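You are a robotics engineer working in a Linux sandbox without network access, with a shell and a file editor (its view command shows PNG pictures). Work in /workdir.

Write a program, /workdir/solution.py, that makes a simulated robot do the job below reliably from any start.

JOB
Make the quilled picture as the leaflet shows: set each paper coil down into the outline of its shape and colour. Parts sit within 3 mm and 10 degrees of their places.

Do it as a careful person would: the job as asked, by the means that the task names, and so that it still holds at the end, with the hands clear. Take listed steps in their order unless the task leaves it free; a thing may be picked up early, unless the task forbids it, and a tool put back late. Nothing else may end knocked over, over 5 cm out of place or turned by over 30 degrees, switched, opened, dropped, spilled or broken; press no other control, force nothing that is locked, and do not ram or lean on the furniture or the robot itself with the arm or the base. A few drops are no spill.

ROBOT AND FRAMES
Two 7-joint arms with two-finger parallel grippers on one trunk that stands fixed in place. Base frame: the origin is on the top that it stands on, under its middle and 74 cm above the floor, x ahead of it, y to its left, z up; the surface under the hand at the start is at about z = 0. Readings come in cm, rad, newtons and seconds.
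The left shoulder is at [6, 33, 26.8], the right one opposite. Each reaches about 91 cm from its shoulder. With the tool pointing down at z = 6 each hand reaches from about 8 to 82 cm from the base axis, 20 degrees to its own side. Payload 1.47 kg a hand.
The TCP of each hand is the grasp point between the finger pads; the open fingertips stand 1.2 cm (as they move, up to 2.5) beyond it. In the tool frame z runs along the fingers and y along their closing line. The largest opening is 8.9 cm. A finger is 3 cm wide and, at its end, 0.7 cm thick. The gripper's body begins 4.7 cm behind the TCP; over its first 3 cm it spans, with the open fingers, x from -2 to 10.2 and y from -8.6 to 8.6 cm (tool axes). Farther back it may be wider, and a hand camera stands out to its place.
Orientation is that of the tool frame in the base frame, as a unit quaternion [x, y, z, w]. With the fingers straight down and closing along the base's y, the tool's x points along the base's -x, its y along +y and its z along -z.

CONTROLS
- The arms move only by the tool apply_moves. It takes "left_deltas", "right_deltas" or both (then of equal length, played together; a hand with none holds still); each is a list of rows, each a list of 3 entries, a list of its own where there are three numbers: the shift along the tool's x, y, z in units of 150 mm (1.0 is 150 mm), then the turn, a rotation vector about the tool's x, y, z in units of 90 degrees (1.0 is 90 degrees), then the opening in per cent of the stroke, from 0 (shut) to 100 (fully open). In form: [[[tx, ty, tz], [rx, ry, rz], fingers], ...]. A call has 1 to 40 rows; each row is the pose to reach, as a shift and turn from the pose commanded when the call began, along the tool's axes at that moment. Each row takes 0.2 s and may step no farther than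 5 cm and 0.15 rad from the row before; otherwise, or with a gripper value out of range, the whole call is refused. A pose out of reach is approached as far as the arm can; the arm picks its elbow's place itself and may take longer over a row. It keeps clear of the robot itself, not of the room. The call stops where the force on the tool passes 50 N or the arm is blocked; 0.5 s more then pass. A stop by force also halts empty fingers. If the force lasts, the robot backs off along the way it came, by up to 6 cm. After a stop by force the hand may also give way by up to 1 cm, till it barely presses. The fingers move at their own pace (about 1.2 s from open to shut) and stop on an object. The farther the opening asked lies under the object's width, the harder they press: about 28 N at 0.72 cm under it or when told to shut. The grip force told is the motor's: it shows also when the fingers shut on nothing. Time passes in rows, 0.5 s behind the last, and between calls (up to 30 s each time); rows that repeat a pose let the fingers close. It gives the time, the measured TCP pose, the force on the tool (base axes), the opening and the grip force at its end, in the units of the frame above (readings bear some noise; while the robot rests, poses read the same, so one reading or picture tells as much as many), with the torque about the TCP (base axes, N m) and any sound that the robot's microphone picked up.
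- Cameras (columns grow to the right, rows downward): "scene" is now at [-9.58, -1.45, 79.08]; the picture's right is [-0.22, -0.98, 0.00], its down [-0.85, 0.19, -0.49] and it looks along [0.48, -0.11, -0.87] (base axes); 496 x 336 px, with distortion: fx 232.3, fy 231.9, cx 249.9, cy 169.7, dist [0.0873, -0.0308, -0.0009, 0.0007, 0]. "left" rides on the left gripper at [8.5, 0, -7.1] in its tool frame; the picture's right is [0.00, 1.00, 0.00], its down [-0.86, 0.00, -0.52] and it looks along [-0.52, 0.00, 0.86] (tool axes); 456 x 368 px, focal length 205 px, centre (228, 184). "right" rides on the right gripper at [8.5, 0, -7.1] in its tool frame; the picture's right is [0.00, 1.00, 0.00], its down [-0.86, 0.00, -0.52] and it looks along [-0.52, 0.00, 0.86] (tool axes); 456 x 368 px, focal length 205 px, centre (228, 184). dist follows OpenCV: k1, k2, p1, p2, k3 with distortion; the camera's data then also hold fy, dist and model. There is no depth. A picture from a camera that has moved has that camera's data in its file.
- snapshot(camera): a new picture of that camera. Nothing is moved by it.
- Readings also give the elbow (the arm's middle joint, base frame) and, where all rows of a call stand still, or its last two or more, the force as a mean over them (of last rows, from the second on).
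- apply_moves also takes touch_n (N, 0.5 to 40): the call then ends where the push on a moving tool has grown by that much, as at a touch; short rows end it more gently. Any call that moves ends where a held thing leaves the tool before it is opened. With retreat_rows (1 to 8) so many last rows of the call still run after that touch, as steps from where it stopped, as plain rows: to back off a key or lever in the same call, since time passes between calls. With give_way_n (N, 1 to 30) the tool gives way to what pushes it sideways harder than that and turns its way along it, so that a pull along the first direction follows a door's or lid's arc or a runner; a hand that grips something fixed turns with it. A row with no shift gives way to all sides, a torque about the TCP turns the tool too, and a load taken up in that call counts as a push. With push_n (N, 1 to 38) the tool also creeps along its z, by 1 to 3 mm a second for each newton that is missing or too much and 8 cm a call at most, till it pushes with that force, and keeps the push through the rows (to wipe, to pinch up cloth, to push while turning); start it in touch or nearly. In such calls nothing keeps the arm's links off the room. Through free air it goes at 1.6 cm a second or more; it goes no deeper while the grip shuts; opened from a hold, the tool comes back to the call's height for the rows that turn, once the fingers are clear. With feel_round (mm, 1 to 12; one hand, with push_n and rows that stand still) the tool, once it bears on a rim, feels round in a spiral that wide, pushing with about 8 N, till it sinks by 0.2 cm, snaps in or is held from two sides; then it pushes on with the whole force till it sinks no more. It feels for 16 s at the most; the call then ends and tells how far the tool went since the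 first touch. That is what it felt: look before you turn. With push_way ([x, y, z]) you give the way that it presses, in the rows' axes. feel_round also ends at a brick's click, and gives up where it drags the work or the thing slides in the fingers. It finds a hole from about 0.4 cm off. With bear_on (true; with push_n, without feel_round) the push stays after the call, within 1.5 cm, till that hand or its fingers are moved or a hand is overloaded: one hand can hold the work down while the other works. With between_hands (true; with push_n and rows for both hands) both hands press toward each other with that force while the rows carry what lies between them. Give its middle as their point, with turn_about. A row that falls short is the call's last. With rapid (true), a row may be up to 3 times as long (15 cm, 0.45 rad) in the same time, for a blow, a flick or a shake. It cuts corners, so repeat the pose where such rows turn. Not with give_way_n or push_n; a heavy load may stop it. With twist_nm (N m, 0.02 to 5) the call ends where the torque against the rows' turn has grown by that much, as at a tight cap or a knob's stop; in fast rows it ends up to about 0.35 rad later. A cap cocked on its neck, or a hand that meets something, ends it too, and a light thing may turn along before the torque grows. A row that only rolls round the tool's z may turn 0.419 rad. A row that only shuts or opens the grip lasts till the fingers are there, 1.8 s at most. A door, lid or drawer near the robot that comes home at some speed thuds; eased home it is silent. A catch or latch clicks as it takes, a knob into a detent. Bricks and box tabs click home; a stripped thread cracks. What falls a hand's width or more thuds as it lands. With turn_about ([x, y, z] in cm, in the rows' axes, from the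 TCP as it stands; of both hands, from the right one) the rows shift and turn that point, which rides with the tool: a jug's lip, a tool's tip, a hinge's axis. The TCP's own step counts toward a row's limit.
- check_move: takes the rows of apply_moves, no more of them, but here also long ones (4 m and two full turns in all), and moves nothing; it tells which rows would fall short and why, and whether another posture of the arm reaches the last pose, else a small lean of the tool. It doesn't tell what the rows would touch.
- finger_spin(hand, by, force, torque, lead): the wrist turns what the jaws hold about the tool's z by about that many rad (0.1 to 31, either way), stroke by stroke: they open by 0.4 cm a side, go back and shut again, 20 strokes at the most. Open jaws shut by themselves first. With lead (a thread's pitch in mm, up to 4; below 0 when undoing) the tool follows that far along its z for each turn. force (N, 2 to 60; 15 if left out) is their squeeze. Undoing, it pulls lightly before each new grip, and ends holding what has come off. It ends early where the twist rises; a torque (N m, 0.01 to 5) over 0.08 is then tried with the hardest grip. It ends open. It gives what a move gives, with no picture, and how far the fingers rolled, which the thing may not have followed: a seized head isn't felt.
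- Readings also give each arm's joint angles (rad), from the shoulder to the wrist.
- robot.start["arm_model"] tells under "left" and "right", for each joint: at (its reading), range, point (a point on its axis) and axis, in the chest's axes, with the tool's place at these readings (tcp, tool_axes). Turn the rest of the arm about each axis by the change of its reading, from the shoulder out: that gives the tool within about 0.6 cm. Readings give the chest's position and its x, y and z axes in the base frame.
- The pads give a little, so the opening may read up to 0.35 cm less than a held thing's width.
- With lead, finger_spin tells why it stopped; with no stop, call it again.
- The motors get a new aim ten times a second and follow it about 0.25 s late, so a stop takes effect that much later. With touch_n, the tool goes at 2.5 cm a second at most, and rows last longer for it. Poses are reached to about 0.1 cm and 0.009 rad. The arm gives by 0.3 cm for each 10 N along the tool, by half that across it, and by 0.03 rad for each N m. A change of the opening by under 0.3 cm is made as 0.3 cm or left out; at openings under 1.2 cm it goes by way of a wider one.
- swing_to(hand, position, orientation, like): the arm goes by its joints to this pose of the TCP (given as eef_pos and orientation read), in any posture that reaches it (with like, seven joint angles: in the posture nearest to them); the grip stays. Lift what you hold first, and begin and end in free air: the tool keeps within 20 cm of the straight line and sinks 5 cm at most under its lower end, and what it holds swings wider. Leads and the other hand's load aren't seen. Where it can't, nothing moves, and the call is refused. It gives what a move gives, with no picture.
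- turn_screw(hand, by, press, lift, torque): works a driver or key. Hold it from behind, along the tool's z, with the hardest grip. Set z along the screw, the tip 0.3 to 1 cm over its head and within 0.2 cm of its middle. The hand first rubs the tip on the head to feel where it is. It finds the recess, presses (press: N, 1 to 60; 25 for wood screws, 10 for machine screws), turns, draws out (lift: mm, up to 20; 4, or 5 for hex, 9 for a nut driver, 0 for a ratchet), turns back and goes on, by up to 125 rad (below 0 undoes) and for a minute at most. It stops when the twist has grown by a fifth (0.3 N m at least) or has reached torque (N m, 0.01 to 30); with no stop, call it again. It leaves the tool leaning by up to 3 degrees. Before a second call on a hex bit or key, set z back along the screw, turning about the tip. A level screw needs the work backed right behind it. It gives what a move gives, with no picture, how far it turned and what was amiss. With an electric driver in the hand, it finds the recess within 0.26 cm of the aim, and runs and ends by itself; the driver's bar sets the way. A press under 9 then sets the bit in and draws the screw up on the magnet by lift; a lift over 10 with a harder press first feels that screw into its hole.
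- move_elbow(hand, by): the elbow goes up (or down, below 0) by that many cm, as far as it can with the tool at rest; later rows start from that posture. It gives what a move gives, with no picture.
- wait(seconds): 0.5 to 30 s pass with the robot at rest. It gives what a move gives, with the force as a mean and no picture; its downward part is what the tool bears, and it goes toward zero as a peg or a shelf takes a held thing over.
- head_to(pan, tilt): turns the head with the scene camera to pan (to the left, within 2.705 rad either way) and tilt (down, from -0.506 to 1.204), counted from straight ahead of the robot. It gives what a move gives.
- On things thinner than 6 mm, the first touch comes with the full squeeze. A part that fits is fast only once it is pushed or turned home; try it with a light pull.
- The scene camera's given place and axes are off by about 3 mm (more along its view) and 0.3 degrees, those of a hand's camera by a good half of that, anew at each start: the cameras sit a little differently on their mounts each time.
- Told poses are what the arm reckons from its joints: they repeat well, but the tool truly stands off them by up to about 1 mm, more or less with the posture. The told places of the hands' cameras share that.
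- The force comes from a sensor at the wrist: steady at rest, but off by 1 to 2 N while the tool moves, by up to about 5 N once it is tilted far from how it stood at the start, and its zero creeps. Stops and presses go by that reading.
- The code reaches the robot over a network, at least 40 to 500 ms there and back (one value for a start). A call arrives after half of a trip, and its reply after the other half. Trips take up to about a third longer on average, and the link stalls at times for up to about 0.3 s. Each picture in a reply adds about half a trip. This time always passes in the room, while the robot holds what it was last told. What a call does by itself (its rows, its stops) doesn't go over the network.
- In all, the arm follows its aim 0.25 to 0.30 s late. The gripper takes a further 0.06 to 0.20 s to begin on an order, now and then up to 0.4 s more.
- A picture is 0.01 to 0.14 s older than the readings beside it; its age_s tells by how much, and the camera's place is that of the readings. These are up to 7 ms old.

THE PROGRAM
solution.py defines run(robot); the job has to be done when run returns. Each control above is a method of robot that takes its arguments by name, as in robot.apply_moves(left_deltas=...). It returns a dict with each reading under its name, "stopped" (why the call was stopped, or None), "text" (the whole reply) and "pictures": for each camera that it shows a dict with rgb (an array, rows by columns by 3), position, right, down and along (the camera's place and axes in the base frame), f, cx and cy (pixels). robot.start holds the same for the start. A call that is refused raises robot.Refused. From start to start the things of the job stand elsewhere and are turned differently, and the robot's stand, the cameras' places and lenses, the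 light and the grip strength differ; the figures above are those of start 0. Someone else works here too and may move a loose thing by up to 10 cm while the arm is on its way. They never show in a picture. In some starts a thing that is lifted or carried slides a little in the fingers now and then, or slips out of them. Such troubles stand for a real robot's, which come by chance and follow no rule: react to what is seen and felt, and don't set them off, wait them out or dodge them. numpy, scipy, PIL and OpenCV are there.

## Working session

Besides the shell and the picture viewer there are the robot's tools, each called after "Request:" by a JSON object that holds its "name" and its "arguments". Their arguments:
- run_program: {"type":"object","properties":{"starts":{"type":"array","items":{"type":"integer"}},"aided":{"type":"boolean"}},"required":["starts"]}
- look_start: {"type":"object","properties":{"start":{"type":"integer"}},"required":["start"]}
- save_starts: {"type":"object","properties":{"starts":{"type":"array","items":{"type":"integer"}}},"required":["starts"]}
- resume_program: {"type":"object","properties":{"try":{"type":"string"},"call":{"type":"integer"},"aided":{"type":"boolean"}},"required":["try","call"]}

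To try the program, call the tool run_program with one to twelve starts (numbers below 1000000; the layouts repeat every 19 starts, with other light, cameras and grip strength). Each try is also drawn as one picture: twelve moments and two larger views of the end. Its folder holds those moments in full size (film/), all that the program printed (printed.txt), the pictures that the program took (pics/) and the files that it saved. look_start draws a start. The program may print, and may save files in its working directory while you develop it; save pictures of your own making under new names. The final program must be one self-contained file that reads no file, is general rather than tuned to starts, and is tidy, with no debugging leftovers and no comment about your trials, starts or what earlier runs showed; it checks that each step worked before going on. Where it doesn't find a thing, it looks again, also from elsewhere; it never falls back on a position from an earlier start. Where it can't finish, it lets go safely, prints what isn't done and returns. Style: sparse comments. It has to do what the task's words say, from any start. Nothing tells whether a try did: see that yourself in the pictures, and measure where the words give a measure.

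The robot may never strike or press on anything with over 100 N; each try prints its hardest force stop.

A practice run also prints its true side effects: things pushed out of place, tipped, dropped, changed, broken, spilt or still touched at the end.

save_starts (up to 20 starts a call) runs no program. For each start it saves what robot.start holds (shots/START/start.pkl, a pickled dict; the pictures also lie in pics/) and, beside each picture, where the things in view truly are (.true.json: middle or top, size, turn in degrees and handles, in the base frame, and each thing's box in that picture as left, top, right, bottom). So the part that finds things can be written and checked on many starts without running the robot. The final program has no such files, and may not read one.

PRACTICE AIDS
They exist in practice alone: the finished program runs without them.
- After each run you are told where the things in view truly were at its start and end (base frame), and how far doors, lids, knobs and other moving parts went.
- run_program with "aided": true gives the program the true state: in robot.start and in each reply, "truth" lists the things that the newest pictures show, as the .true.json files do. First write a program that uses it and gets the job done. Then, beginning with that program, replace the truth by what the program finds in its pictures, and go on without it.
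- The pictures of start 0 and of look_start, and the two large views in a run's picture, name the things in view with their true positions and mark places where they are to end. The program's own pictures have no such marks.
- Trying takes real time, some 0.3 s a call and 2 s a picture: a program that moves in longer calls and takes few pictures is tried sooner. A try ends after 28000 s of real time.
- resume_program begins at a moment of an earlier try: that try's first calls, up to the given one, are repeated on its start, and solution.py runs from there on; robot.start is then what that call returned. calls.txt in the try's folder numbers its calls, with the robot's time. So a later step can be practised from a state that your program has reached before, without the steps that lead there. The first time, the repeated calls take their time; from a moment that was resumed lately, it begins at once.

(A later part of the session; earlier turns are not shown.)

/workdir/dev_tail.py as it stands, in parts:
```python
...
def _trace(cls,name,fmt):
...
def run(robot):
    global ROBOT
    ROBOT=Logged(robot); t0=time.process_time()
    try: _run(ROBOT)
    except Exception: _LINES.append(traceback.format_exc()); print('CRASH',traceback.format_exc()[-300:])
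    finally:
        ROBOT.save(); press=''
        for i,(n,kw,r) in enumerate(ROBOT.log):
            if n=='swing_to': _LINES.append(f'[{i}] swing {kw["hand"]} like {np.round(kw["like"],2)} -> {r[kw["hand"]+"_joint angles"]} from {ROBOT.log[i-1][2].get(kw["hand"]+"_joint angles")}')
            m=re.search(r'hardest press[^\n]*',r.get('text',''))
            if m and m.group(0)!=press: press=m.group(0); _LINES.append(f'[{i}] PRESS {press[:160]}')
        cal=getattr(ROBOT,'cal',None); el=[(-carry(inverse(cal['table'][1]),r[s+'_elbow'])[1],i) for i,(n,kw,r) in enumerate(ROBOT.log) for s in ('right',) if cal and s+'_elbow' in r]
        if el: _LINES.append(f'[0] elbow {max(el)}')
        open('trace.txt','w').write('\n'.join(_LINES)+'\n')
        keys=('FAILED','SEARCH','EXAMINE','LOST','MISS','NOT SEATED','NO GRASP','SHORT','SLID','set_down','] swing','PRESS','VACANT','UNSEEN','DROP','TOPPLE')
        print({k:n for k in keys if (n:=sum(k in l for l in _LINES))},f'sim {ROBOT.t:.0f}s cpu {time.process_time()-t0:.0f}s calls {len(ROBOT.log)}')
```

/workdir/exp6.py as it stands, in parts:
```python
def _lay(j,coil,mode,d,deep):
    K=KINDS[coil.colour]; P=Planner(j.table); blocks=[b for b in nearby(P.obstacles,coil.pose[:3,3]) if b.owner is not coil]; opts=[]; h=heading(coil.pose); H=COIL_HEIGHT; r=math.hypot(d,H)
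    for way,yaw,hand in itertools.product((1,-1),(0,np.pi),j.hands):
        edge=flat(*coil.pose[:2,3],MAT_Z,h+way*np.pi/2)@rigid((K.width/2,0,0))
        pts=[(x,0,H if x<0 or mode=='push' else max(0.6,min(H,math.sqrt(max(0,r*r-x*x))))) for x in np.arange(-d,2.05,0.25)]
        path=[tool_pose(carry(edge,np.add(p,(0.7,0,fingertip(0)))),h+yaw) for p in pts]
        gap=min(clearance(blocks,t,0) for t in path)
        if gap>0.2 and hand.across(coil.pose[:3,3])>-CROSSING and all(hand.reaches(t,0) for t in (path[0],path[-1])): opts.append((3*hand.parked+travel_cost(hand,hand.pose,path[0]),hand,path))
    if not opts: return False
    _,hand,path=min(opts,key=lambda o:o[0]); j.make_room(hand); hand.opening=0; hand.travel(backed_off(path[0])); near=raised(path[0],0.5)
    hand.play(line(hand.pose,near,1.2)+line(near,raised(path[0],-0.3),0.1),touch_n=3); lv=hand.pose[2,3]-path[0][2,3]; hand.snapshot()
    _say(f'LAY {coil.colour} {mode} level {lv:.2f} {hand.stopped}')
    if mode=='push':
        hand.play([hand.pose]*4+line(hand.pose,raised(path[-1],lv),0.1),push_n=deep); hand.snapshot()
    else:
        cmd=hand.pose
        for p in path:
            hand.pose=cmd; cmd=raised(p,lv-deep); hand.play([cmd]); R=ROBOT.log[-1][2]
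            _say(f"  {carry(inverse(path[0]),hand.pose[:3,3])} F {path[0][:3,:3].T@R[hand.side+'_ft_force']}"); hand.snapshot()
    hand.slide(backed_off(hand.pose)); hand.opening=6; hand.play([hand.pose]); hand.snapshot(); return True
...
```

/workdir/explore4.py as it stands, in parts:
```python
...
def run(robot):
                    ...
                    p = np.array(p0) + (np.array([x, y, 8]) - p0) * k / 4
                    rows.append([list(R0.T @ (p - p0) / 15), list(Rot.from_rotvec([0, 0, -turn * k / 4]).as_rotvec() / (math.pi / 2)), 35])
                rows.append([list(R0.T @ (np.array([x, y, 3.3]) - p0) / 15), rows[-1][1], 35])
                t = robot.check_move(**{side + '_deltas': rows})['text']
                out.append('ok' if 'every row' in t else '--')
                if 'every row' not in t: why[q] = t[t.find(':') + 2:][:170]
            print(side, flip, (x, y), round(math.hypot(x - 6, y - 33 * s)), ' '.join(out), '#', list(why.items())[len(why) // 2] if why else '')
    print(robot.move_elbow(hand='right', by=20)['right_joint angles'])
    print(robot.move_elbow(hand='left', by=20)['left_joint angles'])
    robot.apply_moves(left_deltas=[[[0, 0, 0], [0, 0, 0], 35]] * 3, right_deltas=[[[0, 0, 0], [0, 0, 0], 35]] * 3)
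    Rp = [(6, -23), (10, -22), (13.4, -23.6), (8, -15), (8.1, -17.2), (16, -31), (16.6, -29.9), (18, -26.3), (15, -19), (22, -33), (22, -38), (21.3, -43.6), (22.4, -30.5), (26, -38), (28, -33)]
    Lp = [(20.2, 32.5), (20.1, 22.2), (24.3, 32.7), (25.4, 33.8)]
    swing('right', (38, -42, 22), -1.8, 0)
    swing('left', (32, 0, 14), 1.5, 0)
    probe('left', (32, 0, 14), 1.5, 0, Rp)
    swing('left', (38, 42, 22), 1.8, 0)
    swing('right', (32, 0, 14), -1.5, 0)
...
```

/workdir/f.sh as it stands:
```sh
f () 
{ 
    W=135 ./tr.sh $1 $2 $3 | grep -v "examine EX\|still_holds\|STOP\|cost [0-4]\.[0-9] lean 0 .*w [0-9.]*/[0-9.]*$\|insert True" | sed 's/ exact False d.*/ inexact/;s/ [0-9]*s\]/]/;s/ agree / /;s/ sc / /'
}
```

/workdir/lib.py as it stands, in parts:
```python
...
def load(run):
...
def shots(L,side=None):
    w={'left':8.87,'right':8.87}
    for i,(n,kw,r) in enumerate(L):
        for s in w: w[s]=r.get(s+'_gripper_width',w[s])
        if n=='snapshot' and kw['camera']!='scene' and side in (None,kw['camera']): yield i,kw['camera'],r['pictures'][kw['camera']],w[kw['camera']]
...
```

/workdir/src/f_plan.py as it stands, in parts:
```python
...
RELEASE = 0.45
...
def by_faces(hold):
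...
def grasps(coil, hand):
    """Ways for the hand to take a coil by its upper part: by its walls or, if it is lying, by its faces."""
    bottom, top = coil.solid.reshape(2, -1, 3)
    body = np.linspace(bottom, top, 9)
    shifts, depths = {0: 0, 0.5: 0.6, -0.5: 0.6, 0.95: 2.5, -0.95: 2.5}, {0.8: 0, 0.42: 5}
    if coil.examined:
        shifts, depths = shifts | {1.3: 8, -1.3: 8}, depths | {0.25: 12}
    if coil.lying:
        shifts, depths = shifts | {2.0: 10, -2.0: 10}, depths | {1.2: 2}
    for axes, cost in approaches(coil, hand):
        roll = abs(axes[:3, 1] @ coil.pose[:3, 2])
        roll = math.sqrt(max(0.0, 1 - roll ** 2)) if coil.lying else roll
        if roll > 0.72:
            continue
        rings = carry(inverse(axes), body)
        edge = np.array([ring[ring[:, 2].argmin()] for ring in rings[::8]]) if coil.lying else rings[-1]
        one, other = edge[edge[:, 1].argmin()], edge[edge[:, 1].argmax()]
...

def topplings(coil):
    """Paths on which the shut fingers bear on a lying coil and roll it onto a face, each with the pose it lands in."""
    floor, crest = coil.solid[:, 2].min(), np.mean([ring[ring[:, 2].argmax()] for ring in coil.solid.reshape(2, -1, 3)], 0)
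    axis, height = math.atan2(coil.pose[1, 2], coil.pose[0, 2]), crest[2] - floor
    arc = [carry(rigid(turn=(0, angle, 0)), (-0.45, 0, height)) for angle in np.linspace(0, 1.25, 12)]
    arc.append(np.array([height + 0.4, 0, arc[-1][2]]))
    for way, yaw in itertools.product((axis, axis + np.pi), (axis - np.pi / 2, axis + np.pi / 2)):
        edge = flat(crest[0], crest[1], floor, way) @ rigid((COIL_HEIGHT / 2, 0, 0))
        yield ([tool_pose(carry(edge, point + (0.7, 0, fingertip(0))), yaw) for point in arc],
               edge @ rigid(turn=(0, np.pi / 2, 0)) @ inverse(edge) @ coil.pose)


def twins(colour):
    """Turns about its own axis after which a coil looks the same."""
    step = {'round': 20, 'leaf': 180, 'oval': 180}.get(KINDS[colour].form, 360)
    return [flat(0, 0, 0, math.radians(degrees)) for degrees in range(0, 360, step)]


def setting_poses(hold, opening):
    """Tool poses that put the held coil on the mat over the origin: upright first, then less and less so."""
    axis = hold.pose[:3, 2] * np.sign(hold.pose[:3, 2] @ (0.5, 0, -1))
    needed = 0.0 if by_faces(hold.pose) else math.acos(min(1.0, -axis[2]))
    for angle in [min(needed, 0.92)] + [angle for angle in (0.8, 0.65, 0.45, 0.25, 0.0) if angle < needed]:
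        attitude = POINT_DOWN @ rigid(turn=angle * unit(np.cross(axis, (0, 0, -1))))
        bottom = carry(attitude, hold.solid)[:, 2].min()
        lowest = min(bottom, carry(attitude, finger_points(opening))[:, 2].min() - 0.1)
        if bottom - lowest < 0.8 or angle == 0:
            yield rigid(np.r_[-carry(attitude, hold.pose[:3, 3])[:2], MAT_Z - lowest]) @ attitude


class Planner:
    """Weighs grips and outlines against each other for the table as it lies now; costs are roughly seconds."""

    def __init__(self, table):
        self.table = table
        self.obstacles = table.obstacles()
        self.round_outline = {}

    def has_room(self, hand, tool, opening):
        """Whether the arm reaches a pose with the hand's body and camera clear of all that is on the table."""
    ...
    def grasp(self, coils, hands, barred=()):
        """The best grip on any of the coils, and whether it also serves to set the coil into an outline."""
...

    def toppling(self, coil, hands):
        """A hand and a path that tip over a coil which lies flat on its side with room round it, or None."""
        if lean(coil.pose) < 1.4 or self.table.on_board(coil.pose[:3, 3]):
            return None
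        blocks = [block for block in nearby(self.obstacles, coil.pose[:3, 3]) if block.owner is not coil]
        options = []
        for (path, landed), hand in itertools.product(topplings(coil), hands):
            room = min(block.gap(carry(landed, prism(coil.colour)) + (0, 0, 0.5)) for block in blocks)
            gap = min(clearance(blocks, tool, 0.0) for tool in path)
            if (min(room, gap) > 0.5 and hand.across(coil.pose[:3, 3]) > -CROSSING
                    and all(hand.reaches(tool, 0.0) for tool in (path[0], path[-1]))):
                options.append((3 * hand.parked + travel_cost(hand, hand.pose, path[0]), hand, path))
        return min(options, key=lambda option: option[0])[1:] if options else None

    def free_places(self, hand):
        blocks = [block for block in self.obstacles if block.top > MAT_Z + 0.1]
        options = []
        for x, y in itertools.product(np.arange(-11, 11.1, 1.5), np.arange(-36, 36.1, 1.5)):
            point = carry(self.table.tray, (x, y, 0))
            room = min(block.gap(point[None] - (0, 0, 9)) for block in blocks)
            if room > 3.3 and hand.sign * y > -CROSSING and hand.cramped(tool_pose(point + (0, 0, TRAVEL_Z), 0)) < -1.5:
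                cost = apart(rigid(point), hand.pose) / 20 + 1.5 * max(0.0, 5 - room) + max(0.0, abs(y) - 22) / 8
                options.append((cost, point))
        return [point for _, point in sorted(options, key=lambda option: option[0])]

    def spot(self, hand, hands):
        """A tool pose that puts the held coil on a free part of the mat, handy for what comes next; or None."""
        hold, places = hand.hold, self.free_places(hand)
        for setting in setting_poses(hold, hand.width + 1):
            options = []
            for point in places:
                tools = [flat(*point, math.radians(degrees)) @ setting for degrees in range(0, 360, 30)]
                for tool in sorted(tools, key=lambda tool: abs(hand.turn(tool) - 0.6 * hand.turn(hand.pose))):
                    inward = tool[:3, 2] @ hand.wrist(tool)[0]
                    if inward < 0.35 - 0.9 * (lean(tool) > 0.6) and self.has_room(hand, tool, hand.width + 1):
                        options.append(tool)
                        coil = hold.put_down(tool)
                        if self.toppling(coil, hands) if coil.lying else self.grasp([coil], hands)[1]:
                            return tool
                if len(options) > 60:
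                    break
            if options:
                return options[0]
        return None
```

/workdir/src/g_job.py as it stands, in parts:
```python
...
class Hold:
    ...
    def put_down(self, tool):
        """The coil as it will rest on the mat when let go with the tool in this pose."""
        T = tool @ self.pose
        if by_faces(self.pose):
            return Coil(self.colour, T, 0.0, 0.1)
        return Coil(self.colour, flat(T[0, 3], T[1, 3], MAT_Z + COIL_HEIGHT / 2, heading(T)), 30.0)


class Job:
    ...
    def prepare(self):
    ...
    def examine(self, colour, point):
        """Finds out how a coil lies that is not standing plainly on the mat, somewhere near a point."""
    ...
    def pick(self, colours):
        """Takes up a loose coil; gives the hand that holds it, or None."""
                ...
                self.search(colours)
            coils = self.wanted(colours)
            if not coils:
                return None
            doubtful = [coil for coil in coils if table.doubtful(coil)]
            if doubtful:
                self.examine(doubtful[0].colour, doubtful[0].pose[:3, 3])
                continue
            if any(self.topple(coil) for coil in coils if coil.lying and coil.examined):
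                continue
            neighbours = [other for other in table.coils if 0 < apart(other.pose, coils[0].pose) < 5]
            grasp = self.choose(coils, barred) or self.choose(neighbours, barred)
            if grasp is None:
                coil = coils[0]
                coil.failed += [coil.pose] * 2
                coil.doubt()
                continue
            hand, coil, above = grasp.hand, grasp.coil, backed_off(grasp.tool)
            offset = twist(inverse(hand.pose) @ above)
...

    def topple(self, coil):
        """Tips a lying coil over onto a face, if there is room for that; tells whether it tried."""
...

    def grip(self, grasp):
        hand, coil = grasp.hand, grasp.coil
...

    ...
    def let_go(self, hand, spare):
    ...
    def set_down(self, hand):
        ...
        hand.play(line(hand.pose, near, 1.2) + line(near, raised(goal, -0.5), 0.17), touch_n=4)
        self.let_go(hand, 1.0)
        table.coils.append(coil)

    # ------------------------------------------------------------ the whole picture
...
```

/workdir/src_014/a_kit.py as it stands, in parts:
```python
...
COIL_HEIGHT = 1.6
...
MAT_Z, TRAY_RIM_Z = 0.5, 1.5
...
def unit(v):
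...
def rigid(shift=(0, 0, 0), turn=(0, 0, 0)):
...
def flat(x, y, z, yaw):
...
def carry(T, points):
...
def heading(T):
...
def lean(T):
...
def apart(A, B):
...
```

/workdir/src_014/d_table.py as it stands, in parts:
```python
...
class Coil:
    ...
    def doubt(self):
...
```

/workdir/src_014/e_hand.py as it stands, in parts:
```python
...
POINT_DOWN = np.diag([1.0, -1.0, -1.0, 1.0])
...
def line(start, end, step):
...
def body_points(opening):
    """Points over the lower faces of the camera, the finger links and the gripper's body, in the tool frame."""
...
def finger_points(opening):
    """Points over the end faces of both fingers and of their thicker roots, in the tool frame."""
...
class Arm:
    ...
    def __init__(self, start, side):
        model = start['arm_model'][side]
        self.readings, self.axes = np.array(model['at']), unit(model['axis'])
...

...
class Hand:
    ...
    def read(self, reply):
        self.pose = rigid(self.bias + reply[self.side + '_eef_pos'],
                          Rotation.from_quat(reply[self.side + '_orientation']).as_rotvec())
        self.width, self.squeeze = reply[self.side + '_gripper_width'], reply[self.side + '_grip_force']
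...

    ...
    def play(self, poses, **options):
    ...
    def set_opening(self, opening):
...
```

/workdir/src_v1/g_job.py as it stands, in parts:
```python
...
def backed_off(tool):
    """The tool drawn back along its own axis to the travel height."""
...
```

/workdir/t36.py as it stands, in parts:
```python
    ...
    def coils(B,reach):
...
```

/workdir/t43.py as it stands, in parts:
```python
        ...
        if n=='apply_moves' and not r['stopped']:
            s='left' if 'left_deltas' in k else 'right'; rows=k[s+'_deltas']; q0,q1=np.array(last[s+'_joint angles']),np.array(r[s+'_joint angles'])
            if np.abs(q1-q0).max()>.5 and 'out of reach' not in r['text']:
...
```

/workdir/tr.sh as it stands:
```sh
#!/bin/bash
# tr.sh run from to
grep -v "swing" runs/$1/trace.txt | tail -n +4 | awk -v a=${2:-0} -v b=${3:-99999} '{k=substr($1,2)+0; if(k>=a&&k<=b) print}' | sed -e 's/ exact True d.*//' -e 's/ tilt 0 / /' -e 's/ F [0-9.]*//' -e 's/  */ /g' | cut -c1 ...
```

View /workdir/v/a.png

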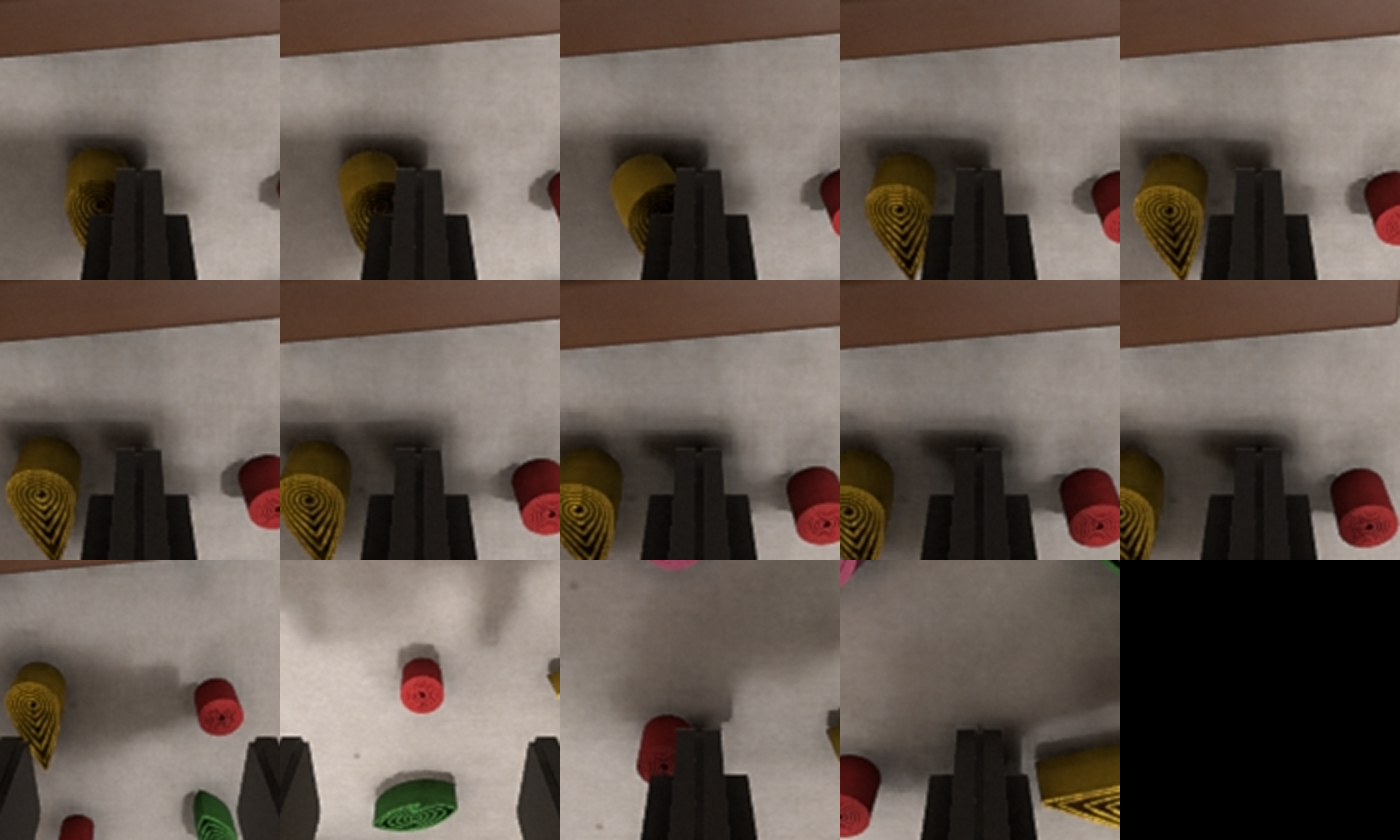

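```bash
cd /workdir; python3 - <<'E'
s=open('src/f_plan.py').read()
a=s.index('def topplings'); b=s.index('def twins'); s=s[:a]+s[b:]
a=s.index('    def toppling('); b=s.index('    def free_places'); s=s[:a]+s[b:]
s=s.replace("""                        coil = hold.put_down(tool)
                        if self.toppling(coil, hands) if coil.lying else self.grasp([coil], hands)[1]:
""","""                        if self.grasp([hold.put_down(tool)], hands)[1]:
""")
s=s.replace("shifts, depths = shifts | {2.0: 10, -2.0: 10}, depths | {1.2: 2}","shifts, depths = shifts | {2.0: 10, -2.0: 10}, depths | {0.55: 0, 0.8: 2, 1.2: 8}")
a=s.index('def setting_poses'); b=s.index('class Planner')
s=s[:a]+'''def setting_poses(hold, opening):
    """Tool poses that put the held coil on the mat over the origin: upright first, then less and less so."""
    axis = hold.pose[:3, 2] * math.copysign(1, hold.pose[:3, 2] @ (0.5, 0, -1))
    needed = math.acos(min(1.0, -axis[2]))
    angles = [min(needed, 0.92)] + [angle for angle in (0.8, 0.65, 0.45, 0.25, 0.0) if angle < needed]
    for angle in (0.87, -0.87, 0.78, -0.78, 0.0) if by_faces(hold.pose) else angles:
        attitude = POINT_DOWN @ rigid(turn=angle * unit(np.cross(axis, (0, 0, -1))))
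        bottom = carry(attitude, hold.solid)[:, 2].min()
        lowest = min(bottom, carry(attitude, finger_points(opening))[:, 2].min())
        if bottom - lowest < 0.8 or angle == 0:
            yield rigid(np.r_[-carry(attitude, hold.pose[:3, 3])[:2], MAT_Z - lowest]) @ attitude


'''+s[b:]
s=s.replace("setting_poses(hold, hand.width + 1)","setting_poses(hold, hand.width + RELEASE)").replace("self.has_room(hand, tool, hand.width + 1)","self.has_room(hand, tool, hand.width + RELEASE)")
open('src/f_plan.py','w').write(s)
s=open('src/g_job.py').read()
a=s.index('    def topple('); b=s.index('    def grip('); s=s[:a]+s[b:]
s=s.replace("""            if any(self.topple(coil) for coil in coils if coil.lying and coil.examined):
                continue
""","")
s=s.replace("""        if by_faces(self.pose):
            return Coil(self.colour, T, 0.0, 0.1)
        return Coil(self.colour, flat(T[0, 3], T[1, 3], MAT_Z + COIL_HEIGHT / 2, heading(T)), 30.0)
""","""        righted = rigid(turn=lean(T) * unit(np.cross(T[:3, 2], (0, 0, T[2, 2])))) @ T
        return Coil(self.colour, flat(T[0, 3], T[1, 3], MAT_Z + COIL_HEIGHT / 2, heading(righted)), 30.0)
""")
s=s.replace("""        self.let_go(hand, 1.0)
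        table.coils.append(coil)
""","""        if by_faces(hold.pose) and lean(goal) > 0.5:
            self.tip_out(hand)
        else:
            self.let_go(hand, 1.0)
        table.coils.append(coil)

    def tip_out(self, hand):
        \"\"\"Draws the slanted fingers away level with the mat, so that the upper one lays the coil on a face.\"\"\"
        hand.set_opening(hand.width + RELEASE)
        hand.hold = None
        clear = rigid(unit(hand.pose[:3, 2] * (-1, -1, 0)) * 2.2 + (0, 0, 0.3)) @ hand.pose
        hand.play(line(hand.pose, clear, 0.25) + line(clear, backed_off(clear), 1.5))
""")
open('src/g_job.py','w').write(s)
s=open('dev_tail.py').read()
import re
s=re.sub(r"_trace\(Job,'topple'.*\n","_trace(Job,'tip_out',lambda j,r,h:'TOPPLE')\n",s)
open('dev_tail.py','w').write(s)
E
cat > exp5.py <<'E'
def _exp(j):
    j.prepare(); T=j.table
    for colour in ['green','yellow','red','purple','blue','pink','brown']:
        hand=j.pick([colour])
        if not hand: continue
        hand.hold.pose=hand.hold.pose@rigid(turn=np.pi/2*unit(np.cross((0,0,1),hand.hold.pose[1,:3])))
        j.set_down(hand); c=T.coils[-1]; p=c.pose[:3,3]
        for k in range(4):
            c.doubt(); j.examine(colour,p); c=min((x for x in T.coils if x.colour==colour),key=lambda x:apart(x.pose,rigid(p))); p=c.pose[:3,3]
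            if not c.lying or k==3: break
            keep=[x for x in T.coils if x.colour==colour and x is not c]
            for x in keep: x.failed=[x.pose]*9
            hand=j.pick([colour])
            for x in keep: x.failed=[]
            if not hand: break
            j.set_down(hand); c=T.coils[-1]; p=c.pose[:3,3]
        c.examined=False
Job.make_picture=_exp
E
python3 build.py devlog.py dev_tail.py exp5.py; cat t56.py; cat t58.py
```

```text
1882 lines
from lib import *
class R: pass
seen=set()
for d in pickle.load(open('nog.pkl','rb')):
    T=unpack_table(d['table']); r=R(); r.start=d['start']; H=[Hand(r,x,T) for x in ('left','right')]
    for c in [T.coils[i] for i in d['idx']]:
        key=(d['run'],c.colour,tuple(c.pose[:2,3].round()))
        if not c.examined or key in seen: continue
        seen.add(key); c.failed=[]; P=Planner(T); g,_=P.grasp([c],H); t=c.lying and P.toppling(c,H)
        print(d['run'][9:],d['k'],c.colour,c.pose[:3,3].round(1),round(math.degrees(lean(c.pose))),'TOPPLE' if t else '',g and f"cost {g.cost:.0f} w {g.width:.1f}/{g.opening:.1f} gap {min(clearance(P.obstacles,g.tool,o,c) for o in (g.width,g.opening)):.2f} faces {by_faces(g.hold)}")
from lib import *
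from t31 import setup
import time
from scipy.spatial import ConvexHull
rng=np.random.default_rng(int(sys.argv[1])); res=Counter(); t0=time.time(); bad=[]
def dense(c): b,t=c.solid.reshape(2,-1,3); ring=carry(c.pose,contour(c.colour,0,60)[0]); return np.vstack([ring+c.pose[:3,2]*z for z in np.linspace(-.8,.8,5)])
for n in range(int(sys.argv[2])):
    s=rng.integers(19); T,H=setup(s); k=rng.integers(19)
    for i in range(k+1):
        c=next((c for c in T.coils if c.colour==OUTLINES[i][0]),None)
        if c: T.coils.remove(c)
        if i<k: T.filled.add(i)
    colour=OUTLINES[k][0]; blocks=T.obstacles()
    while True:
        p=carry(T.tray,(rng.uniform(-12,12),rng.uniform(-28,28),0)); lying=rng.random()<.6; z=(2.7 if rng.random()<.6 or not lying else 2.2) if T.on_board(p) else .5
        P=resting_poses(colour,lying); c=Coil(colour,rigid(p+(0,0,z))@flat(0,0,0,rng.uniform(0,7))@P[0]); c.examined=lying or z>1
        if min(b.gap(dense(c)+(0,0,.02+.5*(z==2.2))) for b in blocks)>0: break
    T.coils.append(c); P=Planner(T); g,_=P.grasp([c],H); t=c.lying and P.toppling(c,H)
    kind=('lying' if lying else 'up')+(' board' if z>1 else ' mat')
    gap=g and min(clearance(P.obstacles,g.tool,o,c) for o in (g.width,g.opening))
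    out='topple' if t else 'none' if g is None else 'tight' if gap<LEAST_GAP else 'hard' if g.cost>20 else 'ok'
    if out=='none': out+='+nb' if P.grasp([o for o in T.coils if 0<apart(o.pose,c.pose)<5],H)[0] else ''; bad.append((s,k,colour,kind,carry(inverse(T.board),c.pose[:3,3]).round(1)))
    if g and lying and not t:
        h=g.hand; T.coils.remove(c); h.pose=g.tool; h.width=g.width; h.hold=Hold(colour,g.hold,False,None); P=Planner(T); tool=P.spot(h,H)
        res['spot '+('none' if tool is None else 'ok' if P.toppling(h.hold.put_down(tool),H) else 'no topple')]+=1
    res[kind+' '+out]+=1
print(sorted(res.items()),bad,time.time()-t0)
```

```bash
cd /workdir; python3 - <<'E'
s=open('t58.py').read()
s=s.replace("; t=c.lying and P.toppling(c,H)","; t=False")
s=s.replace("'ok' if P.toppling(h.hold.put_down(tool),H) else 'no topple')","f'{math.degrees(lean(tool)):.0f}')")
open('t58.py','w').write(s)
E
python3 t58.py 1 50
```

```text
[('lying board ok', 5), ('lying mat ok', 13), ('spot 50', 18), ('up board ok', 13), ('up mat hard', 1), ('up mat ok', 18)] [] 17.590956687927246
```

Request:
{"name": "run_program", "arguments": {"starts": [1,12], "aided": true}}

```text
start 1: the program ran to its end; ended at 476 s after 276 calls; force stops 0; side effects: none; picture: runs/017_start1/film.png
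truly, at the start (base frame, cm): framed quilling board middle [35.4, 7.0, 1.6], turned -90.0 degrees; brown round coil middle [39.0, 40.9, 1.3], turned -94.0 degrees; orange petal coil middle [31.7, -26.8, 1.3], turned 113.0 degrees; yellow petal coil middle [49.4, 20.1, 1.3], turned 114.0 degrees; orange petal coil middle [45.8, 33.6, 1.3], turned 107.0 degrees; yellow petal coil middle [32.1, 26.6, 1.3], turned -96.0 degrees; orange petal coil middle [38.5, -19.7, 1.3], turned 89.0 degrees; yellow petal coil middle [38.5, -26.9, 1.3], turned -82.0 degrees; orange petal coil middle [45.4, -12.6, 1.3], turned 68.0 degrees; yellow petal coil middle [31.8, -12.4, 1.3], turned -88.0 degrees; green leaf coil middle [38.9, 26.5, 1.3], turned 78.0 degrees; green leaf coil middle [25.4, 33.8, 1.3], turned -71.0 degrees; purple oval coil middle [45.3, -19.8, 1.3], turned 68.0 degrees; blue wing coil middle [13.4, -23.6, 0.8], turned 24.0 degrees; blue wing coil middle [37.2, -14.4, 1.3], turned -60.0 degrees; pink wing coil middle [39.0, 33.7, 1.3], turned -104.0 degrees
truly, at the end (base frame, cm): framed quilling board middle [36.2, 9.7, 1.6], turned -97.0 degrees; brown round coil middle [36.1, 38.1, 1.3], turned 113.0 degrees; orange petal coil middle [35.1, -21.2, 1.3], turned 111.0 degrees; yellow petal coil middle [49.5, 20.1, 1.3], turned 112.0 degrees; orange petal coil middle [45.8, 33.7, 1.3], turned 107.0 degrees; yellow petal coil middle [31.4, 26.6, 1.3], turned 149.0 degrees; orange petal coil middle [38.6, -19.7, 1.3], turned 89.0 degrees; yellow petal coil middle [38.5, -26.9, 1.3], turned -82.0 degrees; orange petal coil middle [45.4, -12.5, 1.3], turned 68.0 degrees; yellow petal coil middle [31.8, -12.4, 1.3], turned -88.0 degrees; green leaf coil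 middle [28.7, 40.5, 1.3], turned -120.0 degrees; green leaf coil middle [25.4, 33.8, 1.3], turned -71.0 degrees; purple oval coil middle [25.8, -15.9, 1.2], turned 0.0 degrees; blue wing coil middle [13.4, -23.6, 0.8], turned 24.0 degrees; blue wing coil middle [26.6, -8.5, 1.3], turned 92.0 degrees; pink wing coil middle [39.9, 33.0, 1.3], turned -112.0 degrees
[218 384s] STOP apply_moves stopped in row 22 (right hand): the held thing left the tool; the commanded pose is now the measured one
Not done, these outlines are still empty: brown, orange, yellow, orange, yellow, orange, yellow, orange, yellow, green, green, purple, blue, blue, pink, pink, red, red, red
{'EXAMINE': 15, 'LOST': 1, 'SHORT': 1, 'set_down': 13, '] swing': 9, 'TOPPLE': 12} sim 476s cpu 41s calls 277

start 12: the program ran to its end; ended at 537 s after 320 calls; force stops 0; side effects: none; picture: runs/017_start12/film.png
truly, at the start (base frame, cm): framed quilling board middle [30.7, 9.2, 1.6], turned -177.0 degrees; brown round coil middle [34.0, 41.1, 1.3], turned -94.0 degrees; orange petal coil middle [26.7, -26.7, 1.3], turned 113.0 degrees; yellow petal coil middle [39.7, 25.2, 1.3], turned -118.0 degrees; orange petal coil middle [40.8, 33.8, 1.3], turned 107.0 degrees; yellow petal coil middle [27.1, 26.7, 1.3], turned -96.0 degrees; orange petal coil middle [33.5, -19.5, 1.3], turned 89.0 degrees; yellow petal coil middle [33.5, -26.7, 1.3], turned -82.0 degrees; orange petal coil middle [40.3, -6.5, 1.3], turned 90.0 degrees; yellow petal coil middle [26.8, -12.3, 1.3], turned -88.0 degrees; green leaf coil middle [32.7, 24.0, 1.3], turned -161.0 degrees; green leaf coil middle [20.4, 34.0, 1.3], turned -71.0 degrees; purple oval coil middle [40.3, -19.6, 1.3], turned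 68.0 degrees; blue wing coil middle [16.6, -29.9, 1.3], turned -93.0 degrees; blue wing coil middle [36.1, -13.3, 1.3], turned -15.0 degrees; pink wing coil middle [34.0, 33.9, 1.3], turned -104.0 degrees
truly, at the end (base frame, cm): framed quilling board middle [31.1, 11.0, 1.6], turned 180.0 degrees; brown round coil middle [32.7, -0.7, 1.3], turned 173.0 degrees; orange petal coil middle [26.7, -26.7, 1.3], turned 113.0 degrees; yellow petal coil middle [29.9, 29.9, 1.3], turned -59.0 degrees; orange petal coil middle [42.9, 34.7, 1.3], turned 96.0 degrees; yellow petal coil middle [26.2, 29.6, 1.3], turned -94.0 degrees; orange petal coil middle [33.5, -19.5, 1.3], turned 89.0 degrees; yellow petal coil middle [33.5, -26.7, 1.3], turned -82.0 degrees; orange petal coil middle [40.3, -6.5, 1.3], turned 90.0 degrees; yellow petal coil middle [26.8, -12.3, 1.3], turned -88.0 degrees; green leaf coil middle [22.1, -5.6, 1.3], turned 171.0 degrees; green leaf coil middle [20.4, 34.0, 1.3], turned -71.0 degrees; purple oval coil middle [19.7, -10.9, 1.2], turned 120.0 degrees; blue wing coil middle [16.7, -29.9, 1.3], turned -93.0 degrees; blue wing coil middle [36.5, -12.5, 1.3], turned -26.0 degrees; pink wing coil middle [34.0, 34.4, 1.3], turned -100.0 degrees
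Not done, these outlines are still empty: brown, orange, yellow, orange, yellow, orange, yellow, orange, yellow, green, green, purple, blue, blue, pink, pink, red, red, red
{'EXAMINE': 16, 'SHORT': 9, 'set_down': 15, '] swing': 9, 'TOPPLE': 15} sim 537s cpu 49s calls 321
```

```bash
cd /workdir; source f.sh; for s in 1 12; do ./tr.sh 017_start$s | grep -v "examine EX" | sed 's/ exact.*//' | cut -c1-120; done
```

```text
[34 52s] grip True left green at [38.96 26.52 1.3 ] sc 0.95 cost 0.0 lean 0 turn 89 w 1.80/1.80
[39 69s] tip_out TOPPLE
[39 69s] set_down left [37.22 35.57 7.8 ] lean 50
[45 76s] locate green NONE
[50 83s] grip True left yellow at [32. 25.54 1.3 ] sc 0.90 cost 0.0 lean 0 turn 99 w 2.00/2.00
[55 98s] tip_out TOPPLE
[55 98s] set_down left [35.24 35.63 7.77] lean 50
[61 106s] locate yellow [39.22 16.36 3.52] tilt 11 yaw 74 agree 0.64
[69 117s] locate yellow NONE
[74 125s] grip True left red at [32.13 34.22 1.3 ] sc 0.94 cost 0.0 lean 0 turn -123 w 1.68/1.67
[79 137s] tip_out TOPPLE
[79 137s] set_down left [38.47 24.71 7.83] lean 50
[85 145s] locate red [34.34 31.78 1.38] tilt 89 yaw 29 agree 1.00
[90 152s] grip True left red at [34.34 31.78 1.38] tilt 89 sc 1.00 cost 0.2 lean 0 turn 33 w 1.60/1.60
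[95 169s] tip_out TOPPLE
[95 169s] set_down left [38.6 24.68 7.74] lean 50
[101 176s] locate red [34.24 31.96 1.33] tilt 1 yaw 22 agree 1.00
[107 185s] grip True right purple at [ 45.41 -19.87 1.3 ] sc 0.94 cost 0.3 lean 0 turn -131 w 1.28/1.28
[112 200s] tip_out TOPPLE
[112 200s] set_down right [25.77 -7.77 7.81] lean 50
[120 210s] locate purple [ 25.88 -16.23 1.2 ] tilt 89 yaw 180 agree 0.98
[125 217s] grip True right purple at [ 25.88 -16.23 1.2 ] tilt 89 sc 0.98 cost 1.3 lean 0 turn 139 w 1.60/1.60
[130 230s] tip_out TOPPLE
[130 230s] set_down right [25.62 -6.15 7.7 ] lean 50
[136 237s] locate purple [ 25.83 -16.14 1.19] tilt 89 yaw -180 agree 0.98
[141 245s] grip True right purple at [ 25.83 -16.14 1.19] tilt 89 sc 0.98 cost 0.3 lean 0 turn -41 w 1.60/1.60
[148 260s] tip_out TOPPLE
[148 260s] set_down right [25.37 -6.31 7.69] lean 50
[156 271s] locate purple [ 25.79 -16.17 1.18] tilt 89 yaw 0 agree 0.98
[161 278s] grip True right purple at [ 25.79 -16.17 1.18] tilt 89 sc 0.98 cost 1.1 lean 0 turn 139 w 1.60/1.60
[166 295s] tip_out TOPPLE
[166 295s] set_down right [26.16 -6.27 7.74] lean 50
[174 305s] locate purple [ 25.82 -16. 1.23] tilt 88 yaw 180 agree 0.93
[180 314s] locate brown NONE
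[185 321s] grip True right blue at [ 37.54 -15.01 1.3 ] sc 0.95 cost 0.0 lean 0 turn -89 w 2.10/2.09
[190 336s] tip_out TOPPLE
[190 336s] set_down right [36.32 -7.87 7.78] lean 49
[196 344s] locate blue [26.6 -8.02 1.32] tilt 1 yaw 93 agree 0.92
[201 351s] grip True right pink at [ 31.67 -19.39 1.3 ] sc 0.94 cost 0.0 lean 0 turn -100 w 1.60/1.60
[206 364s] tip_out TOPPLE
[206 364s] set_down right [ 36.42 -12.12 7.71] lean 50
[212 372s] locate pink [ 32.7 -19.56 1.34] tilt 90 yaw 137 agree 0.98
[217 378s] grip True right pink at [ 32.7 -19.56 1.34] tilt 90 sc 0.98 cost 0.1 lean 0 turn 111 w 1.60/1.60
[218 384s] STOP apply_moves stopped in row 22 (right hand): the held thing left the tool; the commanded pose is now the 
[218 384s] travel SHORT right [ 32.77 -18.17 7.8 ] [ 32.76 -18.45 7.86] 'time: 383.6\nleft_eef_pos: [39.04, 44.97, 15.03
[224 392s] locate pink [ 27.18 -21.61 1.39] tilt 90 yaw 79 agree 0.92
[232 402s] locate pink [ 27.16 -21.63 1.34] tilt 90 yaw 78 agree 0.94
[232 402s] still_holds LOST [ 27.2 -21.63 9.51]
[232 402s] set_down right [ 27.2 -21.63 9.51] lean 0
[238 410s] locate pink [ 27.17 -21.63 1.36] tilt 90 yaw 79 agree 0.95
[245 417s] grip True right pink at [ 27.17 -21.63 1.36] tilt 90 sc 0.95 cost 0.0 lean 0 turn 51 w 1.60/1.60
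[250 431s] tip_out TOPPLE
[250 431s] set_down right [ 33.33 -16.54 7.77] lean 50
[256 439s] locate pink [ 29.15 -23.76 1.29] yaw 127 agree 0.88
[262 447s] grip True left brown at [39.07 40.92 1.3 ] sc 1.00 cost 0.0 lean 0 turn 77 w 2.28/2.29
[267 462s] tip_out TOPPLE
[267 462s] set_down left [44.51 42.86 7.78] lean 49
[275 474s] locate brown NONE
[0] elbow (np.float64(54.970606615511876), 0)
[34 55s] grip True left green at [32.78 24.03 1.3 ] sc 0.97 cost 0.0 lean 0 turn 38 w 1.80/1.80
[35 59s] travel SHORT left [22.41 -7.89 7.8 ] [23.69 -4.06 7.84] 'time: 58.9\nleft_eef_pos: [23.68, -4.11, 7.88]\nleft_o
[37 60s] travel SHORT left [22.41 -7.89 7.8 ] [23.68 -4.2 7.86] 'time: 60.5\nleft_eef_pos: [23.69, -4.22, 7.89]\nleft_or
[39 62s] travel SHORT left [22.41 -7.89 7.8 ] [23.66 -4.19 7.86] 'time: 62.1\nleft_eef_pos: [23.68, -4.21, 7.89]\nleft_o
[43 66s] tip_out TOPPLE
[43 66s] set_down left [23.65 -4.2 7.84] lean 44
[49 74s] locate green [25.42 -6.15 1.42] tilt 89 yaw -174 agree 0.97
[54 81s] grip True left green at [25.42 -6.15 1.42] tilt 89 sc 0.97 cost 0.1 lean 0 turn -110 w 1.60/1.61
[55 84s] travel SHORT left [31.24 -8.44 7.8 ] [29.35 -7.7 7.73] 'time: 83.9\nleft_eef_pos: [29.37, -7.76, 7.74]\nleft_or
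[57 86s] travel SHORT left [31.24 -8.44 7.8 ] [29.46 -7.71 7.73] 'time: 85.6\nleft_eef_pos: [29.48, -7.76, 7.73]\nleft_o
[59 87s] travel SHORT left [31.24 -8.44 7.8 ] [29.45 -7.71 7.72] 'time: 87.2\nleft_eef_pos: [29.48, -7.76, 7.72]\nleft_o
[63 91s] tip_out TOPPLE
[63 91s] set_down left [29.44 -7.71 7.72] lean 34
[69 98s] locate green [29.32 -6.64 1.44] tilt 89 yaw 7 agree 0.89
[74 106s] grip True left green at [29.32 -6.64 1.44] tilt 89 sc 0.89 cost 0.2 lean 0 turn 66 w 1.60/1.61
[79 119s] tip_out TOPPLE
[79 119s] set_down left [ 22.17 -12.55 5.36] lean 50
[85 127s] locate green NONE
[90 135s] grip True left yellow at [39.27 24.33 1.3 ] sc 0.87 cost 0.0 lean 0 turn -103 w 2.00/2.01
[95 148s] tip_out TOPPLE
[95 148s] set_down left [38.77 34.05 7.75] lean 50
[101 156s] locate yellow [30.53 29.09 1.28] tilt 3 yaw -59 agree 0.85
[108 169s] grip True left red at [20.36 26.84 1.3 ] sc 0.96 cost 1.3 lean 16 turn -7 w 1.68/1.71
[113 184s] tip_out TOPPLE
[113 184s] set_down left [37.4 42.93 7.65] lean 50
[119 192s] locate red [28.87 38.43 1.34] yaw -78 agree 1.00
[125 205s] grip True right purple at [ 40.46 -19.75 1.3 ] sc 0.92 cost 0.0 lean 0 turn 47 w 1.28/1.27
[130 219s] tip_out TOPPLE
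[130 219s] set_down right [20.52 -3.01 7.79] lean 50
[138 230s] locate purple [ 20.5 -11.51 1.19] tilt 90 yaw 0 agree 0.99
[144 239s] locate brown NONE
[149 246s] grip True right purple at [ 20.5 -11.51 1.19] tilt 90 sc 0.99 cost 0.1 lean 0 turn -56 w 1.60/1.61
[154 260s] tip_out TOPPLE
[154 260s] set_down right [28.32 -7.52 7.71] lean 50
[162 270s] locate purple [ 19.7 -12.54 1.18] tilt 89 yaw -59 agree 0.98
[169 278s] grip True right purple at [ 19.7 -12.54 1.18] tilt 89 sc 0.98 cost 0.1 lean 0 turn 66 w 1.60/1.61
[174 295s] tip_out TOPPLE
[174 295s] set_down right [28.23 -7.21 7.75] lean 50
[182 306s] locate purple [ 19.79 -12.64 1.17] tilt 90 yaw -60 agree 0.97
[189 313s] grip True right purple at [ 19.79 -12.64 1.17] tilt 90 sc 0.97 cost 0.1 lean 0 turn 63 w 1.60/1.61
[194 326s] tip_out TOPPLE
[194 326s] set_down right [28.16 -5.96 7.78] lean 50
[202 337s] locate purple [ 19.88 -11.06 1.19] tilt 89 yaw 120 agree 1.00
[207 345s] grip True right blue at [ 36.79 -13.54 1.3 ] sc 0.93 cost 0.0 lean 0 turn -47 w 2.10/2.08
[212 359s] tip_out TOPPLE
[212 359s] set_down right [35.46 -3.38 7.73] lean 50
[218 367s] locate blue NONE
[225 375s] grip True right pink at [ 26.79 -19.16 1.3 ] sc 0.94 cost 0.0 lean 0 turn 76 w 1.60/1.61
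[230 388s] tip_out TOPPLE
[230 388s] set_down right [ 32.77 -13.59 7.78] lean 50
[236 396s] locate pink [ 25.75 -18.42 1.34] tilt 90 yaw 104 agree 0.89
[243 404s] grip True right pink at [ 25.75 -18.42 1.34] tilt 90 sc 0.89 cost 0.1 lean 0 turn -113 w 1.60/1.61
[250 420s] tip_out TOPPLE
[250 420s] set_down right [ 32.24 -11.76 7.75] lean 50
[258 431s] locate pink [ 27.54 -20.67 1.38] tilt 90 yaw 152 agree 0.98
[265 438s] grip True right pink at [ 27.54 -20.67 1.38] tilt 90 sc 0.98 cost 0.0 lean 0 turn 122 w 1.60/1.61
[270 455s] tip_out TOPPLE
[270 455s] set_down right [ 32.25 -11.66 7.79] lean 50
[278 466s] locate pink [ 27.39 -20.57 1.38] tilt 90 yaw -29 agree 0.96
[285 473s] grip True right pink at [ 27.39 -20.57 1.38] tilt 90 sc 0.96 cost 0.0 lean 0 turn 121 w 1.60/1.61
[290 490s] tip_out TOPPLE
[290 490s] set_down right [ 32.4 -11.75 7.77] lean 50
[298 501s] locate pink [ 27.57 -20.68 1.41] tilt 90 yaw 152 agree 0.98
[304 512s] grip True left brown at [36.19 42.19 1.3 ] sc 0.99 cost 0.0 lean 0 turn 73 w 2.28/2.29
[305 517s] travel SHORT left [32.5 -8.19 7.8 ] [32.74 -3.03 7.83] 'time: 517.4\nleft_eef_pos: [32.74, -3.08, 7.84]\nleft
[307 519s] travel SHORT left [32.5 -8.19 7.8 ] [32.76 -3. 7.84] 'time: 518.9\nleft_eef_pos: [32.77, -3.04, 7.86]\nleft_o
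[309 520s] travel SHORT left [32.5 -8.19 7.8 ] [32.74 -3.01 7.84] 'time: 520.5\nleft_eef_pos: [32.77, -3.04, 7.86]\nleft
[313 524s] tip_out TOPPLE
[313 524s] set_down left [32.73 -3.02 7.82] lean 45
[319 532s] locate brown NONE
[0] elbow (np.float64(49.85762325822029), 253)
```

```bash
cd /workdir; python3 - <<'E'
from lib import *
L=load('017_start12')
print(L[0][2]['arm_model']['left']['range'])
for i in (35,55,305): print(L[i][2]['left_joint angles'],L[i][2]['text'][-300:].replace('\n',' | ')[-200:])
for run in ('017_start1','017_start12'):
  L=load(run)
  for i,(n,kw,r) in enumerate(L):
    if kw.get('touch_n')==4:
        s='left' if 'left_deltas' in kw else 'right'; T=rigid(r[s+'_eef_pos'],Rotation.from_quat(r[s+'_orientation']).as_rotvec()); w=r[s+'_gripper_width']
        print(i,w,round(math.degrees(lean(T))),'tip z',carry(T,finger_points(w))[:,2].min().round(2),'links',carry(T,body_points(w))[:,2].min().round(2),bool(r['stopped']),L[i+1][2].get(s+'_ft_force'),L[i+1][2].get(s+'_gripper_width'),np.round(r[s+'_joint angles'],1))
E
```

```text
[[-3.05433, 3.05433], [-2.02458, 2.05949], [-3.05433, 3.05433], [-0.05236, 3.15905], [-3.05433, 3.05433], [-1.65806, 3.10669], [-3.05433, 3.05433]]
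[0.899, 0.545, 0.552, 1.908, -0.677, 1.515, 1.325] ints allow a turn about the tool's z of: [4.712, -1.745] | chest position: [-0.01, 0.02, 26.8] | chest axes: [[1.0, -0.0001, 0.0], [0.0001, 1.0, 0.0], [0.0, 0.0, 1.0]] | head pan, tilt: [0.009, 1.098]
[0.705, 0.7, 0.581, 1.614, -0.513, 1.539, -1.649] left joints allow a turn about the tool's z of: [1.571, -5.411] | chest position: [-0.01, 0.02, 26.8] | chest axes: [[1.0, 0.0, 0.0], [0.0, 1.0, 0.0], [0.0, 0.0, 1.0]] | head pan, tilt: [0.009, 1.098]
[0.836, 0.724, 0.358, 1.553, -0.492, 1.679, 1.436] ints allow a turn about the tool's z of: [2.793, -1.222] | chest position: [-0.01, 0.01, 26.8] | chest axes: [[1.0, -0.0001, 0.0], [0.0001, 1.0, 0.0], [0.0, 0.0, 1.0]] | head pan, tilt: [0.009, 1.098]
37 1.8 50 tip z 0.52 links 1.57 True [-0.5, 0.8, 1.8] 2.29 [ 0.5  0.4 -0.4  2.4 -0.2  1.2 -1.9]
53 2.0 50 tip z 0.52 links 1.55 True [-1.1, -0.6, 2.5] 2.48 [ 0.   0.3 -0.3  2.5  0.7  1.2 -1.4]
77 1.67 50 tip z 0.53 links 1.55 True [-0.4, 1.5, 2.3] 2.09 [ 0.3  0.4  0.1  2.3 -0.5  1.3 -1.8]
93 1.6 50 tip z 0.68 links 1.67 True [-0.4, 1.6, 1.5] 2.0 [-0.1  0.4  0.5  2.3 -0.6  1.4 -1.7]
110 1.28 50 tip z 0.53 links 1.57 True [-0.6, -2.1, 1.6] 1.67 [ 0.4  0.5  0.7  2.3 -0.6  1.4  1.5]
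128 1.6 49 tip z 0.5 links 1.57 True [0.1, -2.5, 1.2] 2.0 [ 0.9  0.4  0.2  2.3 -0.4  1.3 -1.8]
146 1.6 50 tip z 0.54 links 1.59 True [0.4, -2.3, 1.2] 2.0 [ 0.7  0.4  0.4  2.3 -0.5  1.3  1.4]
164 1.6 50 tip z 0.53 links 1.57 True [-0.2, -1.7, 2.0] 2.0 [ 0.7  0.4  0.3  2.3 -0.5  1.3  1.4]
188 2.09 50 tip z 0.5 links 1.56 True [-1.3, -1.3, 3.7] 2.56 [ 0.5  0.5  0.1  2.1  0.4  1.4 -1.2]
204 1.6 50 tip z 0.53 links 1.56 True [-0.4, -2.3, 2.4] 2.0 [ 0.   0.6  0.7  2.1 -0.6  1.5  1.7]
248 1.6 50 tip z 0.6 links 1.64 True [-0.5, -2.5, 2.4] 2.0 [ 0.5  0.4  0.2  2.3 -0.4  1.3 -1.7]
265 2.29 50 tip z 0.53 links 1.58 True [-1.3, -1.2, 1.2] 2.75 [-1.1  0.8  0.9  1.9 -0.3  1.5 -1. ]
41 1.8 44 tip z 4.94 links 6.7 False [-0.2, -0.2, -0.1] 2.33 [ 0.9  0.5  0.6  1.9 -0.7  1.5  1.3]
61 1.61 34 tip z 4.8 links 7.71 False [-0.2, -0.5, 0.0] 2.01 [ 0.7  0.7  0.6  1.6 -0.5  1.6 -1.6]
77 1.61 50 tip z 0.8 links 1.8 True [0.0, -0.5, -0.3] 2.05 [ 1.1  0.9  0.3  1.4 -0.4  1.8  1.5]
93 2.01 50 tip z 0.53 links 1.55 True [-0.2, 0.4, 1.9] 2.45 [ 0.5  0.5 -0.7  2.2  0.5  1.4 -1.6]
111 1.71 50 tip z 0.54 links 1.57 True [-2.5, -0.9, 5.4] 2.08 [-0.1  0.4 -0.3  2.2  0.2  1.4  1.6]
128 1.27 49 tip z 0.51 links 1.59 True [-1.8, 0.1, 2.4] 1.67 [ 0.8  0.5  0.5  2.2 -0.4  1.4  1.6]
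152 1.61 50 tip z 0.52 links 1.53 True [-0.5, -0.2, 2.5] 2.01 [0.6 0.4 0.2 2.2 0.1 1.3 1.8]
172 1.61 50 tip z 0.52 links 1.56 True [-0.5, 0.1, 2.5] 2.01 [0.6 0.4 0.2 2.2 0.1 1.3 1.8]
192 1.61 50 tip z 0.51 links 1.52 True [-0.3, 0.0, 2.5] 2.01 [ 0.5  0.5  0.3  2.2  0.1  1.4 -1.3]
210 2.08 50 tip z 0.51 links 1.53 True [-0.8, -0.6, 2.5] 2.57 [ 0.7  0.6  0.3  2.  -0.6  1.5  1.3]
228 1.61 50 tip z 0.48 links 1.49 True [-0.3, -0.3, 2.6] 2.08 [ 0.7  0.4 -0.1  2.2  0.1  1.4 -1.6]
248 1.61 50 tip z 0.64 links 1.65 True [-0.6, -0.4, 1.6] 2.01 [ 0.6  0.4  0.2  2.2 -0.3  1.4  1.5]
268 1.61 50 tip z 0.62 links 1.62 True [-0.7, -0.5, 2.1] 2.01 [ 0.5  0.4  0.3  2.2 -0.3  1.4  1.5]
288 1.61 50 tip z 0.66 links 1.66 True [-0.3, -0.1, 1.0] 2.01 [ 0.5  0.4  0.3  2.2 -0.3  1.4  1.5]
311 2.29 45 tip z 4.72 links 6.32 False [-0.3, -0.1, -0.2] 2.79 [ 0.8  0.7  0.4  1.6 -0.5  1.7  1.4]
```

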